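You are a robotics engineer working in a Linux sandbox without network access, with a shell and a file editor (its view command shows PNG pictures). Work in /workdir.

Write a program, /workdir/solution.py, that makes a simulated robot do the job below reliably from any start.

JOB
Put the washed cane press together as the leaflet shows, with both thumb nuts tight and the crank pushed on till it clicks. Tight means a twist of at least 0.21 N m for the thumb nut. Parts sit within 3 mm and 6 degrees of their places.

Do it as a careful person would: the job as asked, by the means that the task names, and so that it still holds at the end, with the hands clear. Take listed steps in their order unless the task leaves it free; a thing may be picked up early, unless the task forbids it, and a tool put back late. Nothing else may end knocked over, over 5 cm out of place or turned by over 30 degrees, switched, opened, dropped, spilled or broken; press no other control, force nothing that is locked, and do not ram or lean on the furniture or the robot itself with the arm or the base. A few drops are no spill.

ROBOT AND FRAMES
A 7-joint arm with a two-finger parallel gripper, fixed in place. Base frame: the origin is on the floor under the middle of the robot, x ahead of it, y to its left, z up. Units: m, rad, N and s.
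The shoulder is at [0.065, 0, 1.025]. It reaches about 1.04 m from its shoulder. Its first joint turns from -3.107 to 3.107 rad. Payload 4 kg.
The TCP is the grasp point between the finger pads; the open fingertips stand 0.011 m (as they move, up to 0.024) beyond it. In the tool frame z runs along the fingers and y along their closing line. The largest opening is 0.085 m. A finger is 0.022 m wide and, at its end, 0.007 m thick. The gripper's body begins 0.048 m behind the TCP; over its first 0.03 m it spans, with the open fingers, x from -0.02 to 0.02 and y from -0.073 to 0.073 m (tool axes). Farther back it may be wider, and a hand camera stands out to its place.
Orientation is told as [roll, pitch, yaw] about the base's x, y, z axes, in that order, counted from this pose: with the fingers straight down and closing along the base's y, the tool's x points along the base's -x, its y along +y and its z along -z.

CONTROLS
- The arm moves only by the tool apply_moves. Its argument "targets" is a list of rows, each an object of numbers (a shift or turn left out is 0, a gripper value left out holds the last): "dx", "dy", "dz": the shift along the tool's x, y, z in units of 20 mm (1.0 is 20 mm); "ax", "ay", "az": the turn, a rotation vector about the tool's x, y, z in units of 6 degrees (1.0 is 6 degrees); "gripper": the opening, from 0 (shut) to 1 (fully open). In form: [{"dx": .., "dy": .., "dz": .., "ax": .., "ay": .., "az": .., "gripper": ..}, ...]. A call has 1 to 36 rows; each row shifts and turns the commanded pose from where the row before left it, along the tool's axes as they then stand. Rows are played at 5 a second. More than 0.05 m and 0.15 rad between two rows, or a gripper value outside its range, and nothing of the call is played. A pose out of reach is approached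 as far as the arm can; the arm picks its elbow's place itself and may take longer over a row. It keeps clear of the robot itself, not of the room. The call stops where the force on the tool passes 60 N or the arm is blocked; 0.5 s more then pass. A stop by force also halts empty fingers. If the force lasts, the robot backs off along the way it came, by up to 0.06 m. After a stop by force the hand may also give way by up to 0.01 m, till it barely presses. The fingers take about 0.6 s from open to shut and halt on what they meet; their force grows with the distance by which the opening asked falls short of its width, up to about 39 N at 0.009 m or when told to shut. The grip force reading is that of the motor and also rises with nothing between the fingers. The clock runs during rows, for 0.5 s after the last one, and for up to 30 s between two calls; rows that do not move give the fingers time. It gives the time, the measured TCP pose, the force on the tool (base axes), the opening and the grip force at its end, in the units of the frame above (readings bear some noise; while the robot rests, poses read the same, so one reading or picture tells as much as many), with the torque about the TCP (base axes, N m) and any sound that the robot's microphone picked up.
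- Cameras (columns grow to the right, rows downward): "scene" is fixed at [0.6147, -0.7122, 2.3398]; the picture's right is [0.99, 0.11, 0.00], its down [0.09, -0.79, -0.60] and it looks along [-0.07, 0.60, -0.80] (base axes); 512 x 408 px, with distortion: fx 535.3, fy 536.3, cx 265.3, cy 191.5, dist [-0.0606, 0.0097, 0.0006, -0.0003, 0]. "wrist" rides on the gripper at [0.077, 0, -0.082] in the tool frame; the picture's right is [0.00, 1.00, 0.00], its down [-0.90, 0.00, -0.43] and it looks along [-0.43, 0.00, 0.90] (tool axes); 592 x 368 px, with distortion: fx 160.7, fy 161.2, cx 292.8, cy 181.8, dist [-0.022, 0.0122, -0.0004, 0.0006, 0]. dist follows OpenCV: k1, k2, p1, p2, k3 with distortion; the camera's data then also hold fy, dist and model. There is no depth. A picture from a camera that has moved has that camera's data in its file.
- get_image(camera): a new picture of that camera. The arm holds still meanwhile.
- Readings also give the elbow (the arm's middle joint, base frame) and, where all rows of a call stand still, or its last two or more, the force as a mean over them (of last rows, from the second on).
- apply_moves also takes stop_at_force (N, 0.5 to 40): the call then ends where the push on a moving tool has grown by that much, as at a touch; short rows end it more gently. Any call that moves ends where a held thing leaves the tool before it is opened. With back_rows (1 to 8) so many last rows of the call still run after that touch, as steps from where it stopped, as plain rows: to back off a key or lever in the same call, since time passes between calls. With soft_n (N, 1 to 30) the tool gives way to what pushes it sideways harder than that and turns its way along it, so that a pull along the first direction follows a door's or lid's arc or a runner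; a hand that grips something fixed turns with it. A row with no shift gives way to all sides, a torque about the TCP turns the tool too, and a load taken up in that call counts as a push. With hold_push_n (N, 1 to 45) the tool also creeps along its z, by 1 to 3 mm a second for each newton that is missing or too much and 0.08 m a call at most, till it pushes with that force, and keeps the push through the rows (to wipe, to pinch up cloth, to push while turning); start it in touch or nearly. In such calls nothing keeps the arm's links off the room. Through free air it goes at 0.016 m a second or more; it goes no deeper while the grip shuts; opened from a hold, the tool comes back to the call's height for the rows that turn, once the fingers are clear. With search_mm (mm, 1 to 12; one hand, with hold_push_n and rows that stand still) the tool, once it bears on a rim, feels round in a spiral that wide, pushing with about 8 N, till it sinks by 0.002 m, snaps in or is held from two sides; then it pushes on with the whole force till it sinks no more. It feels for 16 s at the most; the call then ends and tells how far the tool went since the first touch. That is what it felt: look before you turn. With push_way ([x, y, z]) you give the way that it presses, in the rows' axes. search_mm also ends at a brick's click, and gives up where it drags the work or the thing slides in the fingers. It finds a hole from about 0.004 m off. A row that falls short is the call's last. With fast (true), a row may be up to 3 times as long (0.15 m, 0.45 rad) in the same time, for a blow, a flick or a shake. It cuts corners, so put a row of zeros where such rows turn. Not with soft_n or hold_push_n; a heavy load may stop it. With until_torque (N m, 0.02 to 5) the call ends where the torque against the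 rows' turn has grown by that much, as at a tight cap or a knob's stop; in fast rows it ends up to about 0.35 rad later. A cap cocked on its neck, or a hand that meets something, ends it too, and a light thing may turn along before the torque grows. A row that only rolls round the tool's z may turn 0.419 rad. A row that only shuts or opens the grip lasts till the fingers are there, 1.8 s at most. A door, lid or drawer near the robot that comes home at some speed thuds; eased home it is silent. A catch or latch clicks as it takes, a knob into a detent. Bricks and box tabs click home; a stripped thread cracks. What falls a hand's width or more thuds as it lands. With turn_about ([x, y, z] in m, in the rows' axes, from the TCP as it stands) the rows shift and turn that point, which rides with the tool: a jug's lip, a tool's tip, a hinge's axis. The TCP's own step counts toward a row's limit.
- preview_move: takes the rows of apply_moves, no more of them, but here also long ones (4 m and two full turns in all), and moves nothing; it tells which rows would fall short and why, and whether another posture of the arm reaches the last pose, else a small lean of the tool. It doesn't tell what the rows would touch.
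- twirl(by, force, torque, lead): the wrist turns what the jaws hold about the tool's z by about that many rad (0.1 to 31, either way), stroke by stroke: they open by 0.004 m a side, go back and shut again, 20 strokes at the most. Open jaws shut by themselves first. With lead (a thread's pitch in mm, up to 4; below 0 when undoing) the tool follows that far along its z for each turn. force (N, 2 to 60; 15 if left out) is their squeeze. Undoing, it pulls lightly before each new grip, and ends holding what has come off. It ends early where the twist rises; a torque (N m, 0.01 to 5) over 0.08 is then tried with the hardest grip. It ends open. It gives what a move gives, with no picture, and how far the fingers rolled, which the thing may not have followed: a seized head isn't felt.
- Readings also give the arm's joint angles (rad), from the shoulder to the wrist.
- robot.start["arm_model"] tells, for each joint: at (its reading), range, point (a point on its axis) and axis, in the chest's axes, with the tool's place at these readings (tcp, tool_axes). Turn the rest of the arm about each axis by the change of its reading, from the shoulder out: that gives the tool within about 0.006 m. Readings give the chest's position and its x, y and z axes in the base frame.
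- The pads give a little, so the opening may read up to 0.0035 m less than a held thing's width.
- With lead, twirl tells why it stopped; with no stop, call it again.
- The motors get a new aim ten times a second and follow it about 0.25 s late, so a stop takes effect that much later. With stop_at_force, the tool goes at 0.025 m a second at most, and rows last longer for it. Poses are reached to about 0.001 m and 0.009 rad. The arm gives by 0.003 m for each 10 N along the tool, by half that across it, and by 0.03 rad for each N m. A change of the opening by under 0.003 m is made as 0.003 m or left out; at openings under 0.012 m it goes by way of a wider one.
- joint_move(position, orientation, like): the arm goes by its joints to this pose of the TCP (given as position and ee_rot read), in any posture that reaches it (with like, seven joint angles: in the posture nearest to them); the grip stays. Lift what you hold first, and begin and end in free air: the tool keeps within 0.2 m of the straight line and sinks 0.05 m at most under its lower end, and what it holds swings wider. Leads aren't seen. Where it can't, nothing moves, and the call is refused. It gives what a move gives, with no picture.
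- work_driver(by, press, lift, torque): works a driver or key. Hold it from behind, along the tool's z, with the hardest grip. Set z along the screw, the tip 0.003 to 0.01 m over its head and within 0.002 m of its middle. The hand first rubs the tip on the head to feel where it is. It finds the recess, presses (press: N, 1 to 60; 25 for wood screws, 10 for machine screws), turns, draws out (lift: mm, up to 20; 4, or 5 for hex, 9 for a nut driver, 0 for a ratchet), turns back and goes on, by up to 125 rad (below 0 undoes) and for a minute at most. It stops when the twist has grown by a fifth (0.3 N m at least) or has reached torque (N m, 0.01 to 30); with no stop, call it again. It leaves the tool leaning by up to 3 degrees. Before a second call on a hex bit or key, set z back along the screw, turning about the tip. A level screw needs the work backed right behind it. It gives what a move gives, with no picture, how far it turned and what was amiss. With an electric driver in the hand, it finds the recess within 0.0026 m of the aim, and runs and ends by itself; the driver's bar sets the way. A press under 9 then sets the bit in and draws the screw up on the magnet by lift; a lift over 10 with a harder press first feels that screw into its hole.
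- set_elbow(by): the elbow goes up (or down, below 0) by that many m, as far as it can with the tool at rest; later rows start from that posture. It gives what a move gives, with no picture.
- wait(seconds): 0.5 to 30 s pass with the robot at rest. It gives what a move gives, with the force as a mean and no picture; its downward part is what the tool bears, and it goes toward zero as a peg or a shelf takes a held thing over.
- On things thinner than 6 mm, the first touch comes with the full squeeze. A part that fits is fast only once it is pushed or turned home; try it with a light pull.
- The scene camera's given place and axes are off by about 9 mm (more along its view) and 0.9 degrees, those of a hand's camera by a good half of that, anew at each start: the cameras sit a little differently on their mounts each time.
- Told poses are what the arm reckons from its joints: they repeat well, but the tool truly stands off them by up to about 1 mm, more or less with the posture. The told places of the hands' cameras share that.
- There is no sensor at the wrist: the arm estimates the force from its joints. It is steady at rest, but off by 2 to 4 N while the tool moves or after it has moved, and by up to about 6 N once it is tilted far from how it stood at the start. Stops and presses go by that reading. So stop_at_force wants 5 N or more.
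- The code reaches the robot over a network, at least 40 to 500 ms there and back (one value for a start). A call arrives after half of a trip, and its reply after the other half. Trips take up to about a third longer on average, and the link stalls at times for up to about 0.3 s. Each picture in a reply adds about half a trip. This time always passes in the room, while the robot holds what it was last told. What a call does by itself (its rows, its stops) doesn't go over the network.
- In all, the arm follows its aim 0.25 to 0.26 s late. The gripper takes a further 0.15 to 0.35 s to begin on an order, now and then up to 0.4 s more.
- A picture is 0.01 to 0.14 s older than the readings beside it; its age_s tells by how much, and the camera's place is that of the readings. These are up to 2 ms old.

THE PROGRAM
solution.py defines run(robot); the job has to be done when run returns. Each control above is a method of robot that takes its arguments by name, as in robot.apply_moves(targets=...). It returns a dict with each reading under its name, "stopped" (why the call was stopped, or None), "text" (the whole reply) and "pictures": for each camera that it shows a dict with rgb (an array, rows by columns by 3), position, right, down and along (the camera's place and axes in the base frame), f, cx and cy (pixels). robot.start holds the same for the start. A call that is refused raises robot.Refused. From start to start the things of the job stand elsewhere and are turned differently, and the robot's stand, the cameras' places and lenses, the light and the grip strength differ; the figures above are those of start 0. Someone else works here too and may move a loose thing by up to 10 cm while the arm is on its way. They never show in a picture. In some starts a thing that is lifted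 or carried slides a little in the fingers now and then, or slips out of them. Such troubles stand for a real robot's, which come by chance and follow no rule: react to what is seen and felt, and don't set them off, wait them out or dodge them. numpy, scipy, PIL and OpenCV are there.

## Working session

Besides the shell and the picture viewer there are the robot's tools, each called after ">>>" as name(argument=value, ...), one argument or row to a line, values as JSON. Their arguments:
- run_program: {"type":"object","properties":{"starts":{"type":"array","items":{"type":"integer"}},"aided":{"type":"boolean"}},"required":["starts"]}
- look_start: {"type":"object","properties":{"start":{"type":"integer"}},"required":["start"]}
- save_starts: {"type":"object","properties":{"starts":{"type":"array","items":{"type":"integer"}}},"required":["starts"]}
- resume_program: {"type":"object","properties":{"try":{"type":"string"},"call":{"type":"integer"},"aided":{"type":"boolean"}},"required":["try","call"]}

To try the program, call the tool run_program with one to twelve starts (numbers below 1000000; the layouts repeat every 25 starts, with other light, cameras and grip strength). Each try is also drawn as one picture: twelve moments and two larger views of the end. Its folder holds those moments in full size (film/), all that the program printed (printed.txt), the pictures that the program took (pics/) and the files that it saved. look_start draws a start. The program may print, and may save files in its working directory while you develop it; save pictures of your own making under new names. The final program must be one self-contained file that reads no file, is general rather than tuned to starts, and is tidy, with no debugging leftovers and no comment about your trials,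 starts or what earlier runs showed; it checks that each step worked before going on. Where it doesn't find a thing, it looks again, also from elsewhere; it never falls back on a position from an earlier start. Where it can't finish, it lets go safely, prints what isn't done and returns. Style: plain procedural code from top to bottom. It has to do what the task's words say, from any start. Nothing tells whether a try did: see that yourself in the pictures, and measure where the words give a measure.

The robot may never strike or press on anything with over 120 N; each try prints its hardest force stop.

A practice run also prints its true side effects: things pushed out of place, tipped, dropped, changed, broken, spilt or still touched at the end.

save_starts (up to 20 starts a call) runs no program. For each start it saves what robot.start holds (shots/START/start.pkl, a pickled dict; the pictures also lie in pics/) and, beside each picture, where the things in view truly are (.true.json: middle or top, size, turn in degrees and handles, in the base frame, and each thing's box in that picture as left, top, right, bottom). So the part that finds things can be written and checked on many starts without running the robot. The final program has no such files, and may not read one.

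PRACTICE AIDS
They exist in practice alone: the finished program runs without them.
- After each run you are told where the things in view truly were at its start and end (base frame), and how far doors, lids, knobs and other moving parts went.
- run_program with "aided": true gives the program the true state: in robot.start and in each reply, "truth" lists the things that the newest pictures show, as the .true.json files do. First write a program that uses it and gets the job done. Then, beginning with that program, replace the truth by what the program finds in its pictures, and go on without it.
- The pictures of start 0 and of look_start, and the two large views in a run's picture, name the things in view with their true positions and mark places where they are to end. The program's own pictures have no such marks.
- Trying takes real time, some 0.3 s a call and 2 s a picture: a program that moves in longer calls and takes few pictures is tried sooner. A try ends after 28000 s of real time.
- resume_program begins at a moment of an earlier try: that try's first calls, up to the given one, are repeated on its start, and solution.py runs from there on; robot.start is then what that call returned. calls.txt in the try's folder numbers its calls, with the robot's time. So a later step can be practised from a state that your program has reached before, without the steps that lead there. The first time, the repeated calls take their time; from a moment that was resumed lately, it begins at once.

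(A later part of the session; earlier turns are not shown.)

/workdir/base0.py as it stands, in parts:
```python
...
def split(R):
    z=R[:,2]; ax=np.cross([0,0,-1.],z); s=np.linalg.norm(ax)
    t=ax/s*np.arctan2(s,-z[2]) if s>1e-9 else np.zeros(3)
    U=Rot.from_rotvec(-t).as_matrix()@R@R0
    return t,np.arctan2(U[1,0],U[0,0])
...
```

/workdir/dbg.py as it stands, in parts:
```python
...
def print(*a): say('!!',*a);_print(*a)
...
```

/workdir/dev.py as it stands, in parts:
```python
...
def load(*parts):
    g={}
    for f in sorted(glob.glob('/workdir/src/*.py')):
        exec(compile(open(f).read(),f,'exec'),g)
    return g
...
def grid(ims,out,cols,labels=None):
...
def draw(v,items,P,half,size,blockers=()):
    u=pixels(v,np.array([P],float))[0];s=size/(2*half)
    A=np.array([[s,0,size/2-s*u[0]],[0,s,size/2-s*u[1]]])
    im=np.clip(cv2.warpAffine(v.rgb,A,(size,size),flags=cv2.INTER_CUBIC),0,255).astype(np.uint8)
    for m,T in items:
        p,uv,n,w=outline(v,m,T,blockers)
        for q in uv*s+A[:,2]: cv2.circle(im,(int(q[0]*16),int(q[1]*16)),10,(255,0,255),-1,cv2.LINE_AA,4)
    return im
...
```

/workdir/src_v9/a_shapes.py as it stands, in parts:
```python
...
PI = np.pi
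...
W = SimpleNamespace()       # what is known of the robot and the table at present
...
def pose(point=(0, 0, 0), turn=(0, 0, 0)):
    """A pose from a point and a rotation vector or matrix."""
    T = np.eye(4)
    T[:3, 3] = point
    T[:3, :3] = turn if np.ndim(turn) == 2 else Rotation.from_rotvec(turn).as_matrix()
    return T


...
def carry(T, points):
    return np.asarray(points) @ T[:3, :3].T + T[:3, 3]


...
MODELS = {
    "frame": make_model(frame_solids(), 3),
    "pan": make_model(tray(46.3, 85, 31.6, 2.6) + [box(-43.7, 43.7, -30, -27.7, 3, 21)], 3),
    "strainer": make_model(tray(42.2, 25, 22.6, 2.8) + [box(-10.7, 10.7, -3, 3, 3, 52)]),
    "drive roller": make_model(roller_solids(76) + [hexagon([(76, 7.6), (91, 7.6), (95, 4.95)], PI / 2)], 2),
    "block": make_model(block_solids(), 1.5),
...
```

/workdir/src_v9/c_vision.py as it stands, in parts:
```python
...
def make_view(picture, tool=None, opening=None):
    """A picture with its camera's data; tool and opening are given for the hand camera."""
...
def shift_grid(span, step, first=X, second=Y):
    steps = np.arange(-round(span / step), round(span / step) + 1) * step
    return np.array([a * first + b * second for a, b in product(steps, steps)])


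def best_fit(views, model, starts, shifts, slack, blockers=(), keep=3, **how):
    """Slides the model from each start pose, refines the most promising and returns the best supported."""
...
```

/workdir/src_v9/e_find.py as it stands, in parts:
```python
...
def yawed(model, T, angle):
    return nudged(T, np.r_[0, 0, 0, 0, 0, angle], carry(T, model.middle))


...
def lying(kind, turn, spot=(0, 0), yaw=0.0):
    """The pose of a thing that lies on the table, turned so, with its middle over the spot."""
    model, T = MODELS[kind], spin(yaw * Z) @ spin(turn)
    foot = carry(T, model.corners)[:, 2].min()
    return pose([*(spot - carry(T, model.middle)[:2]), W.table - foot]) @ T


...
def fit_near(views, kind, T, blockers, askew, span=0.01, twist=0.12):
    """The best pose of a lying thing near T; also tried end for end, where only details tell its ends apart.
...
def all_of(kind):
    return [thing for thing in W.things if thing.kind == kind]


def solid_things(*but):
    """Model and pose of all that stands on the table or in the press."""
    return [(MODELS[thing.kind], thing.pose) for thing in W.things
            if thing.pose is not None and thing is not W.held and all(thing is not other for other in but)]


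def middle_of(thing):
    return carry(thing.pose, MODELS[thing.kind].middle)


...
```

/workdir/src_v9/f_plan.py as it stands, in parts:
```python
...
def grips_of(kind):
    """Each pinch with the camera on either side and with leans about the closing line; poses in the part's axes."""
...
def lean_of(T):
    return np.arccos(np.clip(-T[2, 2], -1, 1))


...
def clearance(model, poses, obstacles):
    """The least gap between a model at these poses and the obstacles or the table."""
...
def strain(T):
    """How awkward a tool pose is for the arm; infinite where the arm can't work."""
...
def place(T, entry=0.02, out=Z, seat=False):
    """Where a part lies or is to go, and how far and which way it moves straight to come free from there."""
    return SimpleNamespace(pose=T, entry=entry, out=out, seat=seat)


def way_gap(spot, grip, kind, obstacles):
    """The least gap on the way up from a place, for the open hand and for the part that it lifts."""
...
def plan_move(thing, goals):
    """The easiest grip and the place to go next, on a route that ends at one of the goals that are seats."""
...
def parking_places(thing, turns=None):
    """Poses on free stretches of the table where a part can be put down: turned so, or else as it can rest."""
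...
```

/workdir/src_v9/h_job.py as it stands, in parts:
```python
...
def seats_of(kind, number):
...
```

>>> run_program(
  starts=[194,198,199,200,201,202,203,204],
)

```text
start 194: the program ran to its end; ended at 676 s after 304 calls; force stops 0; side effects: none; picture: runs/049_start194/film.png
truly, at the start (base frame, m): juice pan middle [0.37, 0.344, 0.756], turned 161.0 degrees; pulp strainer middle [0.547, 0.495, 0.766], turned 80.0 degrees; drive roller middle [0.705, 0.114, 0.773], turned 138.0 degrees; bearing block middle [0.559, 0.08, 0.758], turned -96.0 degrees; bearing block middle [0.451, 0.093, 0.758], turned 51.0 degrees; pressure roller middle [0.707, 0.209, 0.773], turned 89.0 degrees; top yoke middle [0.369, 0.692, 0.767], turned 106.0 degrees; thumb nut middle [0.266, 0.414, 0.749], turned -70.0 degrees; thumb nut middle [0.134, 0.461, 0.749], turned 106.0 degrees; press crank middle [0.752, -0.097, 0.753], turned 67.0 degrees
truly, at the end (base frame, m): juice pan middle [0.544, 0.262, 0.768], turned -45.0 degrees; pulp strainer middle [0.504, 0.222, 0.782], turned -45.0 degrees; drive roller middle [0.576, 0.273, 0.855], turned -135.0 degrees; bearing block middle [0.63, 0.174, 0.751], turned -100.0 degrees; bearing block middle [0.605, 0.244, 0.881], turned 135.0 degrees; pressure roller middle [0.631, -0.017, 0.764], turned -90.0 degrees; top yoke middle [0.369, 0.692, 0.767], turned 106.0 degrees; thumb nut middle [0.266, 0.414, 0.749], turned -70.0 degrees; thumb nut middle [0.134, 0.461, 0.749], turned 106.0 degrees; press crank middle [0.752, -0.097, 0.753], turned 67.0 degrees; roller cradle middle [0.698, 0.162, 0.749], turned -10.0 degrees; leaflet middle [0.934, 0.344, 0.873], turned -45.0 degrees
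Setback: the block left the fingers
Setback: there is no grip on the block as it lies
Setback: there is no grip on the block as it lies
Setback: there is no grip on the block as it lies
Setback: there is no grip on the block as it lies
Setback: there is no grip on the block as it lies
Setback: there is no grip on the block as it lies
Setback: there is no grip on the block as it lies
Setback: there is no grip on the block as it lies
Setback: there is no grip on the block as it lies
Setback: there is no grip on the block as it lies
Setback: there is no grip on the block as it lies
Not done: block, pressure roller, yoke, nut, nut, crank

start 198: the program ran to its end; ended at 1147 s after 530 calls; force stops 0; side effects: none; picture: runs/049_start198/film.png
truly, at the start (base frame, m): juice pan middle [0.327, 0.36, 0.756], turned 107.0 degrees; pulp strainer middle [0.515, 0.326, 0.766], turned 165.0 degrees; drive roller middle [0.479, -0.041, 0.773], turned 47.0 degrees; bearing block middle [0.394, 0.015, 0.758], turned -28.0 degrees; bearing block middle [0.662, 0.239, 0.758], turned 1.0 degrees; pressure roller middle [0.574, -0.045, 0.773], turned -2.0 degrees; top yoke middle [0.355, 0.609, 0.767], turned -25.0 degrees; thumb nut middle [0.269, 0.144, 0.749], turned -136.0 degrees; thumb nut middle [0.494, 0.405, 0.749], turned -160.0 degrees; press crank middle [0.312, -0.081, 0.753], turned -14.0 degrees
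truly, at the end (base frame, m): juice pan middle [0.47, 0.201, 0.768], turned -90.0 degrees; pulp strainer middle [0.415, 0.201, 0.782], turned -90.0 degrees; drive roller middle [0.5, 0.187, 0.855], turned 180.0 degrees; bearing block middle [0.5, 0.145, 0.881], turned -91.0 degrees; pressure roller middle [0.5, 0.201, 0.908], turned 0.0 degrees; top yoke middle [0.5, 0.201, 0.945], turned 90.0 degrees; thumb nut middle [0.528, 0.145, 0.955], turned -170.0 degrees; thumb nut middle [0.472, 0.255, 0.955], turned 152.0 degrees; press crank middle [0.5, 0.075, 0.814], turned 1.0 degrees; roller cradle middle [0.527, -0.036, 0.749], turned -101.0 degrees; leaflet middle [0.742, -0.055, 0.873], turned -91.0 degrees
The press is put together.

start 199: the program ran to its end; ended at 1276 s after 562 calls; force stops 0; side effects: none; picture: runs/049_start199/film.png
truly, at the start (base frame, m): juice pan middle [0.478, 0.387, 0.756], turned -45.0 degrees; pulp strainer middle [0.23, 0.335, 0.766], turned -127.0 degrees; drive roller middle [0.705, 0.15, 0.773], turned 94.0 degrees; bearing block middle [0.322, 0.213, 0.758], turned 40.0 degrees; bearing block middle [0.464, 0.057, 0.758], turned -51.0 degrees; pressure roller middle [0.773, 0.217, 0.773], turned 45.0 degrees; top yoke middle [0.382, 0.651, 0.766], turned 15.0 degrees; thumb nut middle [0.33, 0.273, 0.749], turned -61.0 degrees; thumb nut middle [0.117, 0.405, 0.749], turned 117.0 degrees; press crank middle [0.653, -0.063, 0.753], turned 46.0 degrees
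truly, at the end (base frame, m): juice pan middle [0.544, 0.262, 0.768], turned -45.0 degrees; pulp strainer middle [0.504, 0.223, 0.782], turned 135.0 degrees; drive roller middle [0.575, 0.274, 0.855], turned -135.0 degrees; bearing block middle [0.604, 0.244, 0.881], turned 135.0 degrees; pressure roller middle [0.566, 0.283, 0.908], turned -135.0 degrees; top yoke middle [0.566, 0.283, 0.945], turned -45.0 degrees; thumb nut middle [0.507, 0.302, 0.955], turned -91.0 degrees; thumb nut middle [0.624, 0.264, 0.955], turned 29.0 degrees; press crank middle [0.656, 0.195, 0.814], turned 45.0 degrees; roller cradle middle [0.733, 0.188, 0.749], turned -54.0 degrees; leaflet middle [0.993, 0.262, 0.873], turned -47.0 degrees
Setback: the crank has slid too far in the fingers
The press is put together.

start 200: the program ran to its end; ended at 1341 s after 606 calls; force stops 0; side effects: none; picture: runs/049_start200/film.png
truly, at the start (base frame, m): juice pan middle [0.111, 0.568, 0.756], turned 135.0 degrees; pulp strainer middle [0.457, 0.532, 0.766], turned 12.0 degrees; drive roller middle [0.697, 0.284, 0.773], turned 107.0 degrees; bearing block middle [0.556, 0.507, 0.758], turned -104.0 degrees; bearing block middle [0.391, 0.239, 0.758], turned 133.0 degrees; pressure roller middle [0.748, 0.364, 0.773], turned 58.0 degrees; top yoke middle [0.485, 0.722, 0.767], turned 95.0 degrees; thumb nut middle [0.377, 0.475, 0.749], turned 8.0 degrees; thumb nut middle [0.287, 0.471, 0.749], turned 112.0 degrees; press crank middle [0.638, 0.154, 0.753], turned 22.0 degrees; roller cradle middle [0.718, 0.328, 0.749], turned -41.0 degrees
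truly, at the end (base frame, m): juice pan middle [0.51, 0.368, 0.768], turned -45.0 degrees; pulp strainer middle [0.471, 0.329, 0.782], turned -45.0 degrees; drive roller middle [0.539, 0.38, 0.855], turned -135.0 degrees; bearing block middle [0.569, 0.35, 0.881], turned -45.0 degrees; bearing block middle [0.491, 0.428, 0.881], turned 135.0 degrees; pressure roller middle [0.531, 0.389, 0.908], turned -135.0 degrees; top yoke middle [0.531, 0.389, 0.945], turned -45.0 degrees; thumb nut middle [0.589, 0.37, 0.955], turned -12.0 degrees; thumb nut middle [0.472, 0.408, 0.955], turned 89.0 degrees; press crank middle [0.619, 0.301, 0.814], turned 45.0 degrees; roller cradle middle [0.716, 0.327, 0.749], turned -41.0 degrees; leaflet middle [0.92, 0.423, 0.873], turned -47.0 degrees
Setback: the pan left the fingers
The press is put together.

start 201: the program ran to its end; ended at 1129 s after 504 calls; force stops 0; side effects: none; picture: runs/049_start201/film.png
truly, at the start (base frame, m): juice pan middle [0.281, 0.4, 0.756], turned 114.0 degrees; pulp strainer middle [0.408, 0.521, 0.766], turned -178.0 degrees; drive roller middle [0.599, 0.192, 0.773], turned 88.0 degrees; bearing block middle [0.569, 0.039, 0.758], turned -158.0 degrees; bearing block middle [0.48, 0.146, 0.758], turned -130.0 degrees; pressure roller middle [0.673, 0.25, 0.773], turned 39.0 degrees; top yoke middle [0.274, 0.692, 0.771], turned -72.0 degrees; thumb nut middle [0.159, 0.587, 0.749], turned -44.0 degrees; thumb nut middle [0.236, 0.558, 0.749], turned -118.0 degrees; press crank middle [0.727, 0.036, 0.753], turned 74.0 degrees
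truly, at the end (base frame, m): juice pan middle [0.51, 0.369, 0.768], turned -45.0 degrees; pulp strainer middle [0.471, 0.329, 0.782], turned 135.0 degrees; drive roller middle [0.539, 0.38, 0.855], turned -135.0 degrees; bearing block middle [0.491, 0.428, 0.881], turned -45.0 degrees; bearing block middle [0.569, 0.35, 0.881], turned -45.0 degrees; pressure roller middle [0.53, 0.389, 0.908], turned 45.0 degrees; top yoke middle [0.531, 0.388, 0.945], turned 135.0 degrees; thumb nut middle [0.589, 0.37, 0.955], turned -117.0 degrees; thumb nut middle [0.472, 0.408, 0.955], turned -148.0 degrees; press crank middle [0.618, 0.3, 0.814], turned -135.0 degrees; roller cradle middle [0.631, 0.226, 0.749], turned -60.0 degrees; leaflet middle [0.854, 0.389, 0.873], turned -58.0 degrees
The press is put together.

start 202: the program ran to its end; ended at 1316 s after 529 calls; force stops 0; side effects: none; picture: runs/049_start202/film.png
truly, at the start (base frame, m): juice pan middle [0.356, 0.513, 0.756], turned 13.0 degrees; pulp strainer middle [0.46, 0.219, 0.766], turned -138.0 degrees; drive roller middle [0.496, -0.116, 0.773], turned 21.0 degrees; bearing block middle [0.343, 0.271, 0.758], turned -13.0 degrees; bearing block middle [0.645, 0.067, 0.758], turned 35.0 degrees; pressure roller middle [0.58, -0.161, 0.773], turned -27.0 degrees; top yoke middle [0.658, 0.339, 0.771], turned -116.0 degrees; thumb nut middle [0.45, 0.312, 0.749], turned 25.0 degrees; thumb nut middle [0.558, 0.209, 0.749], turned -60.0 degrees; press crank middle [0.345, -0.211, 0.753], turned -7.0 degrees; yoke rest middle [0.658, 0.339, 0.752], turned -116.0 degrees
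truly, at the end (base frame, m): juice pan middle [0.521, 0.049, 0.768], turned -90.0 degrees; pulp strainer middle [0.465, 0.05, 0.782], turned -90.0 degrees; drive roller middle [0.549, 0.037, 0.855], turned -180.0 degrees; bearing block middle [0.55, -0.005, 0.881], turned 90.0 degrees; pressure roller middle [0.55, 0.051, 0.908], turned 0.0 degrees; top yoke middle [0.55, 0.051, 0.945], turned -90.0 degrees; thumb nut middle [0.522, 0.105, 0.955], turned -32.0 degrees; thumb nut middle [0.578, -0.005, 0.955], turned -91.0 degrees; press crank middle [0.551, -0.075, 0.814], turned 0.0 degrees; roller cradle middle [0.541, -0.133, 0.749], turned -126.0 degrees; leaflet middle [0.847, -0.244, 0.873], turned -85.0 degrees
The press is put together.

start 203: the program ran to its end; ended at 1582 s after 612 calls; force stops 0; side effects: none; picture: runs/049_start203/film.png
truly, at the start (base frame, m): juice pan middle [0.283, 0.298, 0.756], turned 79.0 degrees; pulp strainer middle [0.65, 0.504, 0.766], turned -117.0 degrees; drive roller middle [0.713, 0.156, 0.773], turned 118.0 degrees; bearing block middle [0.537, 0.173, 0.758], turned -15.0 degrees; bearing block middle [0.606, 0.077, 0.758], turned -27.0 degrees; pressure roller middle [0.747, 0.244, 0.773], turned 69.0 degrees; top yoke middle [0.377, 0.461, 0.767], turned 56.0 degrees; thumb nut middle [0.168, 0.515, 0.749], turned -51.0 degrees; thumb nut middle [0.08, 0.553, 0.749], turned 35.0 degrees; press crank middle [0.687, -0.049, 0.753], turned 43.0 degrees; roller cradle middle [0.724, 0.203, 0.749], turned -30.0 degrees
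truly, at the end (base frame, m): juice pan middle [0.51, 0.297, 0.768], turned -45.0 degrees; pulp strainer middle [0.47, 0.257, 0.782], turned 135.0 degrees; drive roller middle [0.54, 0.31, 0.855], turned -135.0 degrees; bearing block middle [0.569, 0.28, 0.881], turned -45.0 degrees; pressure roller middle [0.53, 0.318, 0.908], turned -135.0 degrees; top yoke middle [0.531, 0.317, 0.945], turned 135.0 degrees; thumb nut middle [0.589, 0.299, 0.955], turned -140.0 degrees; thumb nut middle [0.472, 0.337, 0.955], turned -26.0 degrees; press crank middle [0.619, 0.229, 0.814], turned -135.0 degrees; roller cradle middle [0.723, 0.202, 0.749], turned -30.0 degrees; leaflet middle [0.91, 0.351, 0.873], turned -43.0 degrees
Setback: the strainer left the fingers
Setback: the yoke left the fingers
The press is put together.

start 204: the program ran to its end; ended at 989 s after 418 calls; force stops 0; side effects: none; picture: runs/049_start204/film.png
truly, at the start (base frame, m): juice pan middle [0.37, 0.22, 0.756], turned -15.0 degrees; pulp strainer middle [0.579, -0.002, 0.766], turned -83.0 degrees; drive roller middle [0.555, -0.368, 0.773], turned 27.0 degrees; bearing block middle [0.682, -0.134, 0.758], turned 146.0 degrees; bearing block middle [0.417, -0.005, 0.758], turned 165.0 degrees; pressure roller middle [0.643, -0.404, 0.773], turned -22.0 degrees; top yoke middle [0.393, -0.115, 0.767], turned 11.0 degrees; thumb nut middle [0.506, 0.254, 0.749], turned -86.0 degrees; thumb nut middle [0.371, 0.073, 0.749], turned 61.0 degrees; press crank middle [0.355, -0.552, 0.753], turned -6.0 degrees
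truly, at the end (base frame, m): juice pan middle [0.52, -0.201, 0.768], turned -90.0 degrees; pulp strainer middle [0.465, -0.203, 0.782], turned -90.0 degrees; drive roller middle [0.55, -0.214, 0.855], turned 180.0 degrees; bearing block middle [0.55, -0.256, 0.881], turned -90.0 degrees; bearing block middle [0.581, 0.125, 0.755], turned 145.0 degrees; pressure roller middle [0.643, -0.404, 0.773], turned 148.0 degrees; top yoke middle [0.393, -0.115, 0.767], turned 11.0 degrees; thumb nut middle [0.506, 0.254, 0.749], turned -86.0 degrees; thumb nut middle [0.371, 0.073, 0.749], turned 61.0 degrees; press crank middle [0.355, -0.552, 0.753], turned -6.0 degrees; yoke rest middle [0.553, 0.172, 0.752], turned -73.0 degrees
Setback: the block left the fingers
Setback: the block left the fingers
Setback: the block left the fingers
Setback: there is no grip on the block as it lies
Setback: there is no grip on the block as it lies
Setback: there is no grip on the block as it lies
Setback: there is no grip on the block as it lies
Setback: there is no grip on the block as it lies
Setback: there is no grip on the block as it lies
Setback: there is no grip on the block as it lies
Setback: there is no grip on the block as it lies
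Setback: there is no grip on the block as it lies
Setback: there is no grip on the block as it lies
Not done: block, pressure roller, yoke, nut, nut, crank
```

View /workdir/runs/049_start194/film.png

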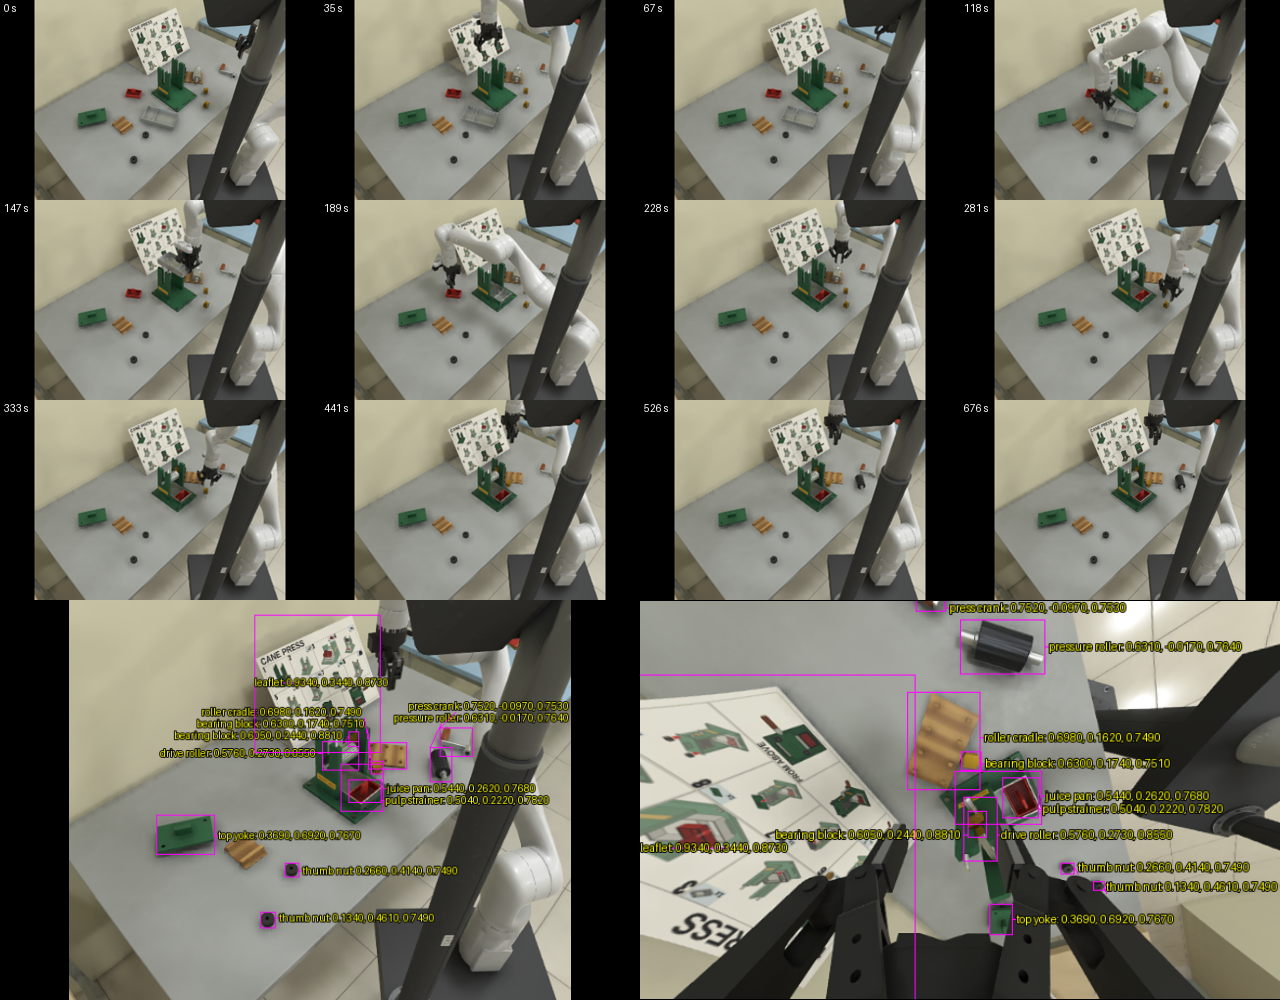

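View /workdir/runs/049_start204/film.png

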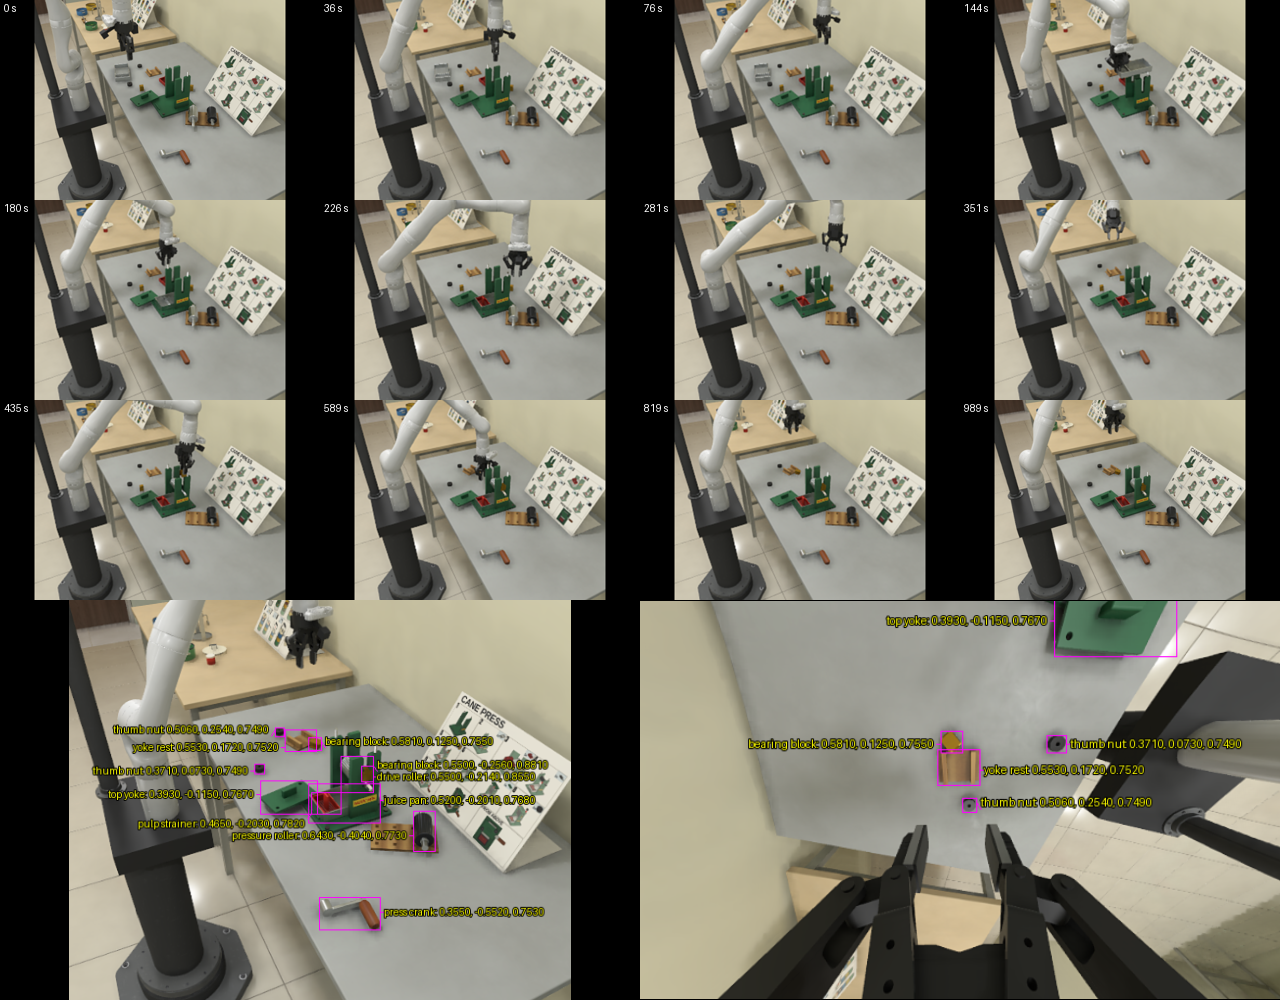

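```bash
cd /workdir; ls runs/049_start194 runs/049_start194/pics | tail -40; cat dbg.py; cat t63.py; cat show.py
```

```text
259_wrist.json
259_wrist.png
264_wrist.json
264_wrist.png
271_wrist.json
271_wrist.png
276_wrist.json
276_wrist.png
282_wrist.json
282_wrist.png
286_wrist.json
286_wrist.png
289_wrist.json
289_wrist.png
294_wrist.json
294_wrist.png
300_wrist.json
300_wrist.png
304_wrist.json
304_wrist.png
307_wrist.json
307_wrist.png
312_wrist.json
312_wrist.png
315_wrist.json
315_wrist.png
318_wrist.json
318_wrist.png
323_wrist.json
323_wrist.png
326_wrist.json
326_wrist.png
329_wrist.json
329_wrist.png
334_wrist.json
334_wrist.png
337_wrist.json
337_wrist.png
340_wrist.json
340_wrist.png
import pickle,copy,base64
np.set_printoptions(suppress=True)
LOG=[];OUT=[]
NAME={'yoke':'top yoke','strainer':'pulp strainer','crank':'press crank','pan':'juice pan','block':'bearing block','nut':'thumb nut','cradle':'roller cradle'}
def say(*a): OUT.append(' '.join(map(str,a)))
_print=print
def print(*a): say('!!',*a);_print(*a)
class Spy:
    def __init__(s,r): s.r=r;s.start=r.start;s.Refused=r.Refused;s.n=0;s.truth=None;s.loud=False
    def __getattr__(s,name):
        def call(**k):
            s.n+=1
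            try: r=getattr(s.r,name)(**k)
            except s.Refused as e:
                s.n-=1;say('!! refused',name,e,np.round(W.reply['joint angles'],2),np.round(k.get('like',0),2));raise
            if name=='get_image':
                s.pic=r['pictures'][k['camera']];s.truth=r.get('truth')
            if r['stopped'] or name in('twirl',) or 'heard' in r or 'hold_push_n' in k or s.loud:
                say('  #%d'%s.n,name,{a:b for a,b in k.items() if a not in('targets','like','push_way','position','orientation')},(r['stopped'] or '')[:70],r['force'],{a:b for a,b in r.items() if a not in s.start and a not in('truth','mean force') and not a.startswith(('joints allow','stopped in'))})
            return r
        return call
def wrap(name):
    def deco(f):
        old=globals()[name];globals()[name]=lambda *a,**k:f(old,*a,**k)
    return deco
@wrap('look')
def _(old):
    v=old();v.k=len(LOG)
    LOG.append(dict(n=W.robot.n,pic=W.robot.pic,tool=W.tool,opening=W.opening,truth=W.robot.truth,fits=[],mount=W.mount,grey=W.grey,frame=getattr(W,'frame',None),
        things=[(t.kind,t.pose) for t in W.things if t is not W.held],held=(W.held.kind,W.in_hand) if W.held else None))
    return v
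def f6(T): return str((T[:3,3]*1e3).round(1).tolist())+str(np.degrees(turn_of(T)).round(1).tolist())
def err(kind,T):
    ts=[t for t in W.robot.truth or [] if t['name']==NAME.get(kind,kind)]
    if not ts or T is None: return '-'
    c=carry(T,MODELS[kind].middle);t=min(ts,key=lambda t:norm(t['centre']-c))
    return 'err%s tilt %s'%(((c-t['centre'])@W.frame[:3,:3]*1e3).round(1).tolist(),t['tilt'])
@wrap('see_held')
def _(old,view,*a):
    before=W.in_hand;g=W.gripped;r=old(view,*a);LOG[view.k]['fits'].append((W.held.kind,view.tool@W.in_hand));m=MODELS[W.held.kind].middle
    say('  held[%d] #%d %.2f %s'%(view.k,W.robot.n,r,'moved' if g is W.gripped else 'WIDE'),((carry(W.in_hand,m)-carry(before,m))*1e3).round(1).tolist(),np.degrees(turn_of(W.in_hand@inv(before))).round(1).tolist(),'open %.1f'%(W.opening*1e3),err(W.held.kind,view.tool@W.in_hand));return r
@wrap('see_frame')
def _(old,view):
    r=old(view);LOG[view.k]['fits'].append(('frame',r))
    if apart(r,W.frame)[0]>.0015: say('  frame[%d]'%view.k,f6(inv(W.frame)@r))
    return r
@wrap('plan_move')
def _(old,thing,goals):
    r=old(thing,goals)
    say('  plan',thing.kind,None if r is None else ((r[0].point*1e3).round().tolist(),r[0].closing.round(1).tolist(),'lean %.0f/%.0f'%(np.degrees(lean_of(thing.pose@r[0].pose)),np.degrees(lean_of(r[1].pose@r[0].pose))),r[1].seat,f6(inv(W.frame)@r[1].pose)));return r
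@wrap('see_shaft')
def _(old):
    r=old();say('  shaft roll %.1f'%np.degrees(r));return r
@wrap('search')
def _(old,views,things,strayed,near=None):
    old(views,things,strayed,near)
    for t in things: t.score=.3 if t.pose is None else likeness(best_views(views,t.kind,t.pose,solid_things(t),4),t.kind,t.pose,solid_things(t))
    if strayed: say('  found at',[None if t.pose is None else ((carry(inv(W.frame),middle_of(t))*1e3).round().tolist(),round(np.degrees(np.arccos(np.clip(t.pose[2,2],-1,1))))) for t in things])
    say('  search',[getattr(v,'k',None) for v in views],near is not None,[(t.kind[:6]+'*'*int(t.askew),float(round(t.score,2))) for t in things])
@wrap('close_in')
def _(old,thing,grip):
    k=len(LOG);r=old(thing,grip);say('  close_in[%d..%d]'%(k,len(LOG)-1),r,err(thing.kind,thing.pose));return r
@wrap('has_moved')
def _(old,view,thing):
    r=old(view,thing)
    if r: say('  moved[%d]'%view.k,thing.kind,err(thing.kind,thing.pose))
    return r
@wrap('bring')
def _(old,goal):
    n,t=W.robot.n,W.reply['t'];T=within_reach(pose((goal.entry+.015)*goal.out)@goal.pose@inv(W.in_hand));kind=W.held.kind;thing=W.held
    try: old(goal)
    except Setback:
        say('!! lost at',None if thing.lost_at is None else (carry(inv(W.frame),thing.lost_at)*1e3).round());raise
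    q=posture(W.tool);d=apart(W.tool,T)
    say('  bring #%d..%d %.1fs off %.1f mm %.1f deg dq %.2f'%(n,W.robot.n,W.reply['t']-t,d[0]*1e3,np.degrees(d[1]),9 if q is None else np.abs(q-W.reply['joint angles']).max()))
@wrap('put')
def _(old,goal):
    r=old(goal);say('  put',f6(inv(r)@W.tool@W.in_hand));return r
@wrap('shows_seated')
def _(old,views,thing,target):
    r=old(views,thing,target)
    if thing.pose is None: say('  seated[%d]'%views[-1].k,r,'0.0 none');return r
    for v in views: LOG[v.k]['fits'].append((thing.kind,thing.pose))
    say('  seated[%d]'%views[-1].k,r,'%.2f'%edge_support(views,MODELS[thing.kind],thing.pose,solid_things(thing))[0],f6(inv(target)@thing.pose),err(thing.kind,thing.pose));return r
@wrap('see_crank')
def _(old,thing):
    r=old(thing)
    if r is None: say('  crank[%d] none'%(len(LOG)-1));return r
    LOG[-1]['fits'].append((thing.kind,thing.pose));say('  crank[%d] %.1f mm %.1f deg'%(len(LOG)-1,r[0]*1e3,np.degrees(r[1])),err(thing.kind,thing.pose));return r
@wrap('do_step')
def _(old,kind,number):
    state(kind);return old(kind,number)
def state(tag):
    d={k:v for k,v in vars(W).items() if k not in('robot','reply')}
    d['things']=[altered(t,views=[]) for t in W.things];d['held']=None
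    pickle.dump(d,open(f'state_{W.robot.n}.pkl','wb'));say('==',tag,W.robot.n,'t',W.reply['t'])
def tell(name):
    for t in W.robot.truth or []:
        if name in t['name']: say('  TRUTH',t['name'],(carry(inv(W.frame),t['centre'])*1e3).round(1),round(t['yaw']-np.degrees(turn_of(W.frame)[2])),t['tilt'],t['foot_top_z'])
def restore(robot,n):
    vars(W).update(pickle.loads(base64.b64decode(STATE)));W.robot=Spy(robot);W.robot.n=n;note(robot.start)
    W.knocks=0;W.front=getattr(W,'front',-.288);W.grey=getattr(W,'grey',None)
    for t in W.things: t.lost_at=getattr(t,'lost_at',None);t.askew=getattr(t,'askew',False);t.confirmed=False;t.mistaken=[];t.misses=[];t.views=[]
def dump(): pickle.dump(LOG,open('log.pkl','wb'));open('log.txt','w').write('\n'.join(OUT)+'\n')
@wrap('run')
def _(old,robot):
    try:
        old(Spy(robot));state('end')
    finally: dump()
from dev import *
import dev
G=dev._g
def setup(run,k):
    L=pickle.load(open(f'runs/{run}/log.pkl','rb'))
    fs=sorted(glob.glob(f'runs/{run}/state_*.pkl'),key=lambda f:int(f.split('_')[-1][:-4]))
    f=[f for f in fs if int(f.split('_')[-1][:-4])<=L[k]['n']][-1]
    vars(W).update(pickle.load(open(f,'rb')));W.held=None;W.front=-.288
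    for t in W.things: t.mistaken=[];t.misses=[];t.views=[]
    if len(L[k]['things'])==len(W.things):
        for t,(kind,T) in zip(W.things,L[k]['things']): t.pose=T
    return lambda *ks:[make_view(L[j]['pic'],L[j]['tool'],L[j]['opening']) for j in ks]
if __name__=='__main__':
    V=setup('044_start179',88);views=V(88,89)
    nut=[t for t in all_of('nut') if t.pose is None][0]
    b=solid_things();true=np.array([.556,.161,.755])
    top=top_view(views,W.table+.012,b)
    region=(norm(GRID-true[:2],axis=2)<.18).astype(np.float32)
    for turn in LOOKS['nut'].rests:
        print(turn,[((carry(T,MODELS['nut'].middle)-true)*1e3).round()[:2].tolist() for T in likely_spots(top,'nut',turn,region,4)])
    for lift,askew in((0,False),(.006,False),(.01,True)):
      for vs in (views,V(94,95)):
        T=fit_near(vs,'nut',pose(lift*Z)@lying('nut',PI*X,true[:2]),b,askew)
        print(lift,((carry(T,MODELS['nut'].middle)-true)*1e3).round(1),edge_support(vs,MODELS['nut'],T,b),colour_fill(vs,'nut',T,b))
    T=fit_near(views,'nut',pose(.01*Z)@lying('nut',PI*X,true[:2]),b,True)
    ims=[]
    for v in views:
        ims+=[draw(v,[],true,24,290),draw(v,[(MODELS['nut'],T)],true,24,290,b),draw(altered(v,rgb=np.dstack([255*colour_map(v,c) for c in('black','brass','wood')])),[],true,24,290)]
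    grid(ims,'v/g1.png',3)
from dev import *
def vw(l):
    W.mount=l['mount'];W.grey=l.get('grey');return make_view(l['pic'],l['tool'],l['opening'])
if __name__=='__main__':
    L=pickle.load(open(glob.glob(f'runs/{sys.argv[1]}*/log.pkl')[0],'rb'));ims=[];lab=[];size=int(sys.argv[2]);cols=int(sys.argv[3])
    for a in sys.argv[4:]:
        k,half,*kind=a.split(':');l=L[int(k)];v=vw(l)
        items=[(MODELS[n],T) for n,T in l['fits']]
        if kind and kind[0]=='raw': items=[];kind=[]
        if kind and kind[0]=='all': items+=[(MODELS[n],T) for n,T in l['things'] if T is not None];kind=[]
        if kind:
            n=L[min(int(k)+1,len(L)-1)];c=[(MODELS[m],T) for m,T in n['things'] if m.startswith(kind[0]) and T is not None];items=[min(c,key=lambda i:norm(i[1][:3,3]-l['tool'][:3,3]))]
        P=carry(items[0][1],items[0][0].middle) if items and (kind or l['held']) else carry(v.tool,[0,0,.02])
        if int(half)>=250: P=carry(v.camera,[0,0,1])
        ims.append(draw(v,items,P,int(half),size,items));lab.append(k)
    grid(ims,'v/g1.png',cols,lab)
```

```bash
cd /workdir && cat dev.py; cat runs/049_start204/pics/$(ls runs/049_start204/pics | tail -2 | head -1); ls runs/049_start204/pics | tail -12; tail -30 runs/049_start204/calls.txt | cut -c1-150; sed -n 902,935p solution.py
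```

```text
import pickle,json,glob,sys,time
import numpy as np, cv2
def load(*parts):
    g={}
    for f in sorted(glob.glob('/workdir/src/*.py')):
        exec(compile(open(f).read(),f,'exec'),g)
    return g
_g=load();globals().update({k:v for k,v in _g.items() if not k.startswith('__')})
def grid(ims,out,cols,labels=None):
    h=max(i.shape[0] for i in ims);w=max(i.shape[1] for i in ims)
    rows=(len(ims)+cols-1)//cols
    M=np.zeros((rows*h,cols*w,3),np.uint8)
    for k,i in enumerate(ims):
        i=np.ascontiguousarray(np.clip(i,0,255).astype(np.uint8)[...,::-1])
        if labels: cv2.putText(i,str(labels[k]),(3,16),0,0.5,(255,0,255),2)
        M[k//cols*h:k//cols*h+i.shape[0],k%cols*w:k%cols*w+i.shape[1]]=i
    cv2.imwrite(out,M)
def draw(v,items,P,half,size,blockers=()):
    u=pixels(v,np.array([P],float))[0];s=size/(2*half)
    A=np.array([[s,0,size/2-s*u[0]],[0,s,size/2-s*u[1]]])
    im=np.clip(cv2.warpAffine(v.rgb,A,(size,size),flags=cv2.INTER_CUBIC),0,255).astype(np.uint8)
    for m,T in items:
        p,uv,n,w=outline(v,m,T,blockers)
        for q in uv*s+A[:,2]: cv2.circle(im,(int(q[0]*16),int(q[1]*16)),10,(255,0,255),-1,cv2.LINE_AA,4)
    return im
def truth(s): return json.load(open(f'/workdir/shots/{s%25}/pics/000_scene.true.json'))['things']
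NOM=pose([.07688,0,-.0815],[-.3488,-.349,1.5428])
{"position": [0.5863, 0.0724, 1.0925], "right": [-0.9688, -0.2481, -0.0024], "down": [-0.2254, 0.8758, 0.4267], "along": [-0.1038, 0.4139, -0.9044], "f": 160.7, "cx": 292.8, "cy": 181.8, "fy": 161.2, "dist": [-0.022, 0.0122, -0.0004, 0.0006, 0], "model": "radial", "age_s": 0.023}435_wrist.json
435_wrist.png
440_wrist.json
440_wrist.png
445_wrist.json
445_wrist.png
451_wrist.json
451_wrist.png
456_wrist.json
456_wrist.png
461_wrist.json
461_wrist.png
389 886.1 s joint_move
390 887.0 s apply_moves
391 888.1 s wait
392 888.3 s get_image
393 889.3 s apply_moves
394 894.8 s joint_move
395 895.7 s apply_moves
396 896.9 s wait
397 897.0 s get_image
398 898.0 s apply_moves
399 903.5 s joint_move
400 904.4 s apply_moves
401 905.5 s wait
402 905.7 s get_image
403 933.1 s apply_moves
404 944.2 s joint_move
405 945.0 s apply_moves
406 946.2 s wait
407 946.4 s get_image
408 947.4 s apply_moves
409 952.8 s joint_move
410 953.7 s apply_moves
411 954.9 s wait
412 955.1 s get_image
413 956.1 s apply_moves
414 961.5 s joint_move
415 962.4 s apply_moves
416 963.5 s wait
417 963.7 s get_image
418 988.6 s apply_moves
        axes = np.column_stack([np.cross(side * spot.closing, along), side * spot.closing, along])
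        depth = max((spot.bite - PAD_HALF * abs(np.sin(lean))) / np.cos(lean), 0.005)
        excess = depth * np.cos(lean) + PAD_HALF * abs(np.sin(lean)) - spot.bite
        aside = -excess / (axes[:, 0] @ spot.way) if lean else 0     # a leaning pad holds nearer to its lower corner
        tcp = spot.point + along * (depth - tip_of(spot.width)) + aside * axes[:, 0]
        grips.append(altered(spot, pose=pose(tcp, axes)))
    return grips


def lean_of(T):
    return np.arccos(np.clip(-T[2, 2], -1, 1))


def way_up(T, height):
    """Poses from T straight up to the height, drawn in where the arm's length asks."""
    rise = max(height - T[2, 3], 0)
    way = [within_reach(pose(h * Z) @ T) for h in np.linspace(0, rise, 2 + int(rise / 0.03))]
    crowding = 0.36 - norm(way[-1][:2, 3] - SHOULDER[:2])
    if crowding > 0:
        way += line(way[-1], pose(crowding * heading(bearing(way[-1][:3, 3]))) @ way[-1], 0.03)
    return way


def backed_off(T, distance, out=Z):
    """T moved in the plane of the pads, as nearly along the way out as that allows."""
    way = out - out @ T[:3, 1] * T[:3, 1]
    return within_reach(pose(distance * way / norm(way)) @ T)


def clearance(model, poses, obstacles):
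    """The least gap between a model at these poses and the obstacles or the table."""
    least = 0.03
    for T in poses:
        corners = carry(T, model.corners)
```

```bash
cd /workdir && cat > t77.py <<'E'
from dev import *
from PIL import Image
def pv(run,name):
    j=json.load(open(f'runs/{run}/pics/{name}.json'));j['rgb']=np.array(Image.open(f'runs/{run}/pics/{name}.png').convert('RGB'))
    W.grey=None;return make_view(j)
if __name__=='__main__':
    ims=[]
    for run,P in(('049_start204',[.581,.125,.755]),('049_start194',[.63,.174,.751])):
        names=[f.split('/')[-1][:-4] for f in sorted(glob.glob(f'runs/{run}/pics/*wrist.png'))][-3:]
        for n in names: ims.append(draw(pv(run,n),[],P,40,400))
    grid(ims,'v/g1.png',3)
E
python t77.py
```

```text
(no output)
```

View /workdir/v/g1.png

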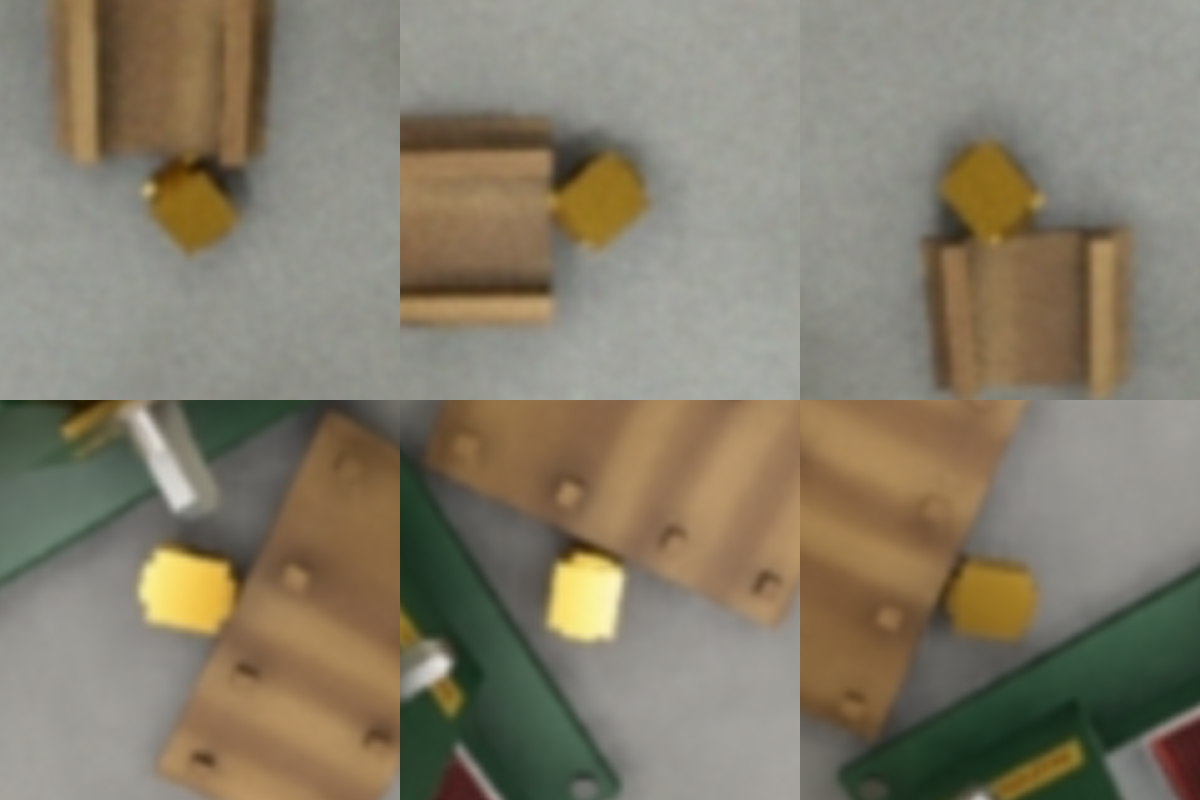

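```bash
cd /workdir && ls runs | grep -E "^04[4-8]" | tr '\n' ' '; echo; ls runs/044_start179/state* runs/048_start194/state*; ls runs | grep -E "start(119|144|169|194)"; cat > t78.py <<'E'
from dev import *
import dev
from t77 import pv
def state(run,k):
    fs=sorted(glob.glob(f'runs/{run}/state_*.pkl'),key=lambda f:int(f.split('_')[-1][:-4]))
    vars(W).update(pickle.load(open(fs[k],'rb')));W.held=None;W.front=getattr(W,'front',-.288)
    for t in W.things: t.mistaken=[];t.misses=[];t.views=[];t.askew=False;t.confirmed=False
if __name__=='__main__':
  for run in sys.argv[1:]:
    state(run,4)
    for t in W.things: print(t.kind,t.fixed,None if t.pose is None else middle_of(t).round(3))
E
python t78.py 044_start179
```

```text
044_start178 044_start179 044_start180 044_start181 044_start182 044_start183 044_start184 044_start185 045_start17 045_start24 045_start4 045_start5 046_start17 046_start24 046_start4 046_start5 047_start12 047_start17 047_start4 047_start9 048_start186 048_start187 048_start188 048_start189 048_start190 048_start191 048_start192 048_start193 048_start194 048_start195 048_start196 048_start197 
runs/044_start179/state_103.pkl
runs/044_start179/state_141.pkl
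runs/044_start179/state_1564.pkl
runs/044_start179/state_190.pkl
runs/044_start179/state_308.pkl
runs/044_start179/state_33.pkl
runs/044_start179/state_340.pkl
runs/044_start179/state_377.pkl
runs/044_start179/state_459.pkl
runs/044_start179/state_71.pkl
runs/048_start194/state_34.pkl
runs/048_start194/state_849.pkl
032_start119
038_start144
042_start169
048_start194
049_start194
frame True [ 0.523 -0.2    0.851]
leaflet True [ 0.847 -0.384  0.872]
yoke False [ 0.393 -0.114  0.766]
strainer True [ 0.463 -0.201  0.782]
crank False [ 0.355 -0.552  0.753]
pan True [ 0.52  -0.201  0.768]
pressure roller False [ 0.643 -0.404  0.772]
drive roller True [ 0.549 -0.214  0.855]
block True [ 0.55  -0.255  0.881]
block False [ 0.682 -0.134  0.758]
nut False [0.371 0.074 0.749]
nut False [0.506 0.255 0.749]
cradle False [ 0.603 -0.38   0.748]
yoke rest False [0.56  0.146 0.752]
```

```bash
cd /workdir && cat > t79.py <<'E'
from t78 import *
def case(run,srun,k,P,others):
    state(srun,k)
    b=[t for t in all_of('block') if not t.fixed][0]
    names=[f.split('/')[-1][:-4] for f in sorted(glob.glob(f'runs/{run}/pics/*wrist.png'))][-3:]
    g=W.grey;views=[pv(run,n) for n in names]
    for kind,(p,) in others.items():
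        t=all_of(kind)[0]
        t.pose=pose(np.r_[np.array(p)-middle_of(t)[:2],0])@t.pose
        if kind=='yoke rest':
            starts=[yawed(MODELS[kind],t.pose,a) for a in np.arange(-.5,.5,.05)]
            t.pose=best_fit(views,MODELS[kind],starts,shift_grid(.008,.002),[.003,.003,0,0,0,.1])
            print(middle_of(t))
    b.pose=None
    T=fit_near(views,'block',lying('block',PI/2*Y,P[:2]),solid_things(),False)
    b.pose=pose(P-carry(T,MODELS['block'].middle))@T
    print('gap',clearance(MODELS['block'],[b.pose],solid_things(b)))
    return b
if __name__=='__main__':
  for b in (lambda:case('049_start204','044_start179',4,np.array([.581,.125,.755]),{'yoke rest':([.553,.172],)}),
          lambda:case('049_start194','042_start169',4,np.array([.63,.174,.751]),{'pressure roller':([.631,-.017],)})):
    b=b();t=time.time()
    seats=seats_of('block',1)
    print(plan_move(b,seats),plan_move(b,seats+parking_places(b)),time.time()-t)
    rows=[]
    for g in grips_of('block'):
        s=strain(b.pose@g.pose)
        if s<np.inf: rows.append((round(way_gap(place(b.pose),g,'block',solid_things(b))*1e3,1),round(s,2),g.closing.tolist(),round(np.degrees(lean_of(b.pose@g.pose)))))
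    print(sorted(rows)[::-1][:8])
E
python t79.py
```

```text
[0.55594359 0.17270988 0.75179842]
gap -0.001580771658500256
None None 1.2309353351593018
[(np.float64(0.5), np.float64(0.95), [0.0, 1.0, 0.0], 42), (np.float64(0.5), np.float64(0.86), [0.0, 1.0, 0.0], 42), (np.float64(-0.1), np.float64(0.45), [0.0, 1.0, 0.0], 30), (np.float64(-0.1), np.float64(0.35), [0.0, 1.0, 0.0], 30), (np.float64(-0.6), np.float64(0.28), [0.0, 1.0, 0.0], 24), (np.float64(-0.6), np.float64(0.19), [0.0, 1.0, 0.0], 24), (np.float64(-1.0), np.float64(0.18), [0.0, 1.0, 0.0], 18), (np.float64(-1.0), np.float64(0.11), [0.0, 1.0, 0.0], 18)]Traceback (most recent call last):
  File "/workdir/t79.py", line 22, in <module>
    b=b();t=time.time()
  File "/workdir/t79.py", line 21, in <lambda>
    lambda:case('049_start194','042_start169',4,np.array([.63,.174,.751]),{'pressure roller':([.631,-.017],)})):
           ~~~~^^^^^^^^^^^^^^^^^^^^^^^^^^^^^^^^^^^^^^^^^^^^^^^^^^^^^^^^^^^^^^^^^^^^^^^^^^^^^^^^^^^^^^^^^^^^^^^
  File "/workdir/t79.py", line 3, in case
    state(srun,k)
    ~~~~~^^^^^^^^
  File "/workdir/t78.py", line 6, in state
    vars(W).update(pickle.load(open(fs[k],'rb')));W.held=None;W.front=getattr(W,'front',-.288)
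                                    ~~^^^
IndexError: list index out of range
```

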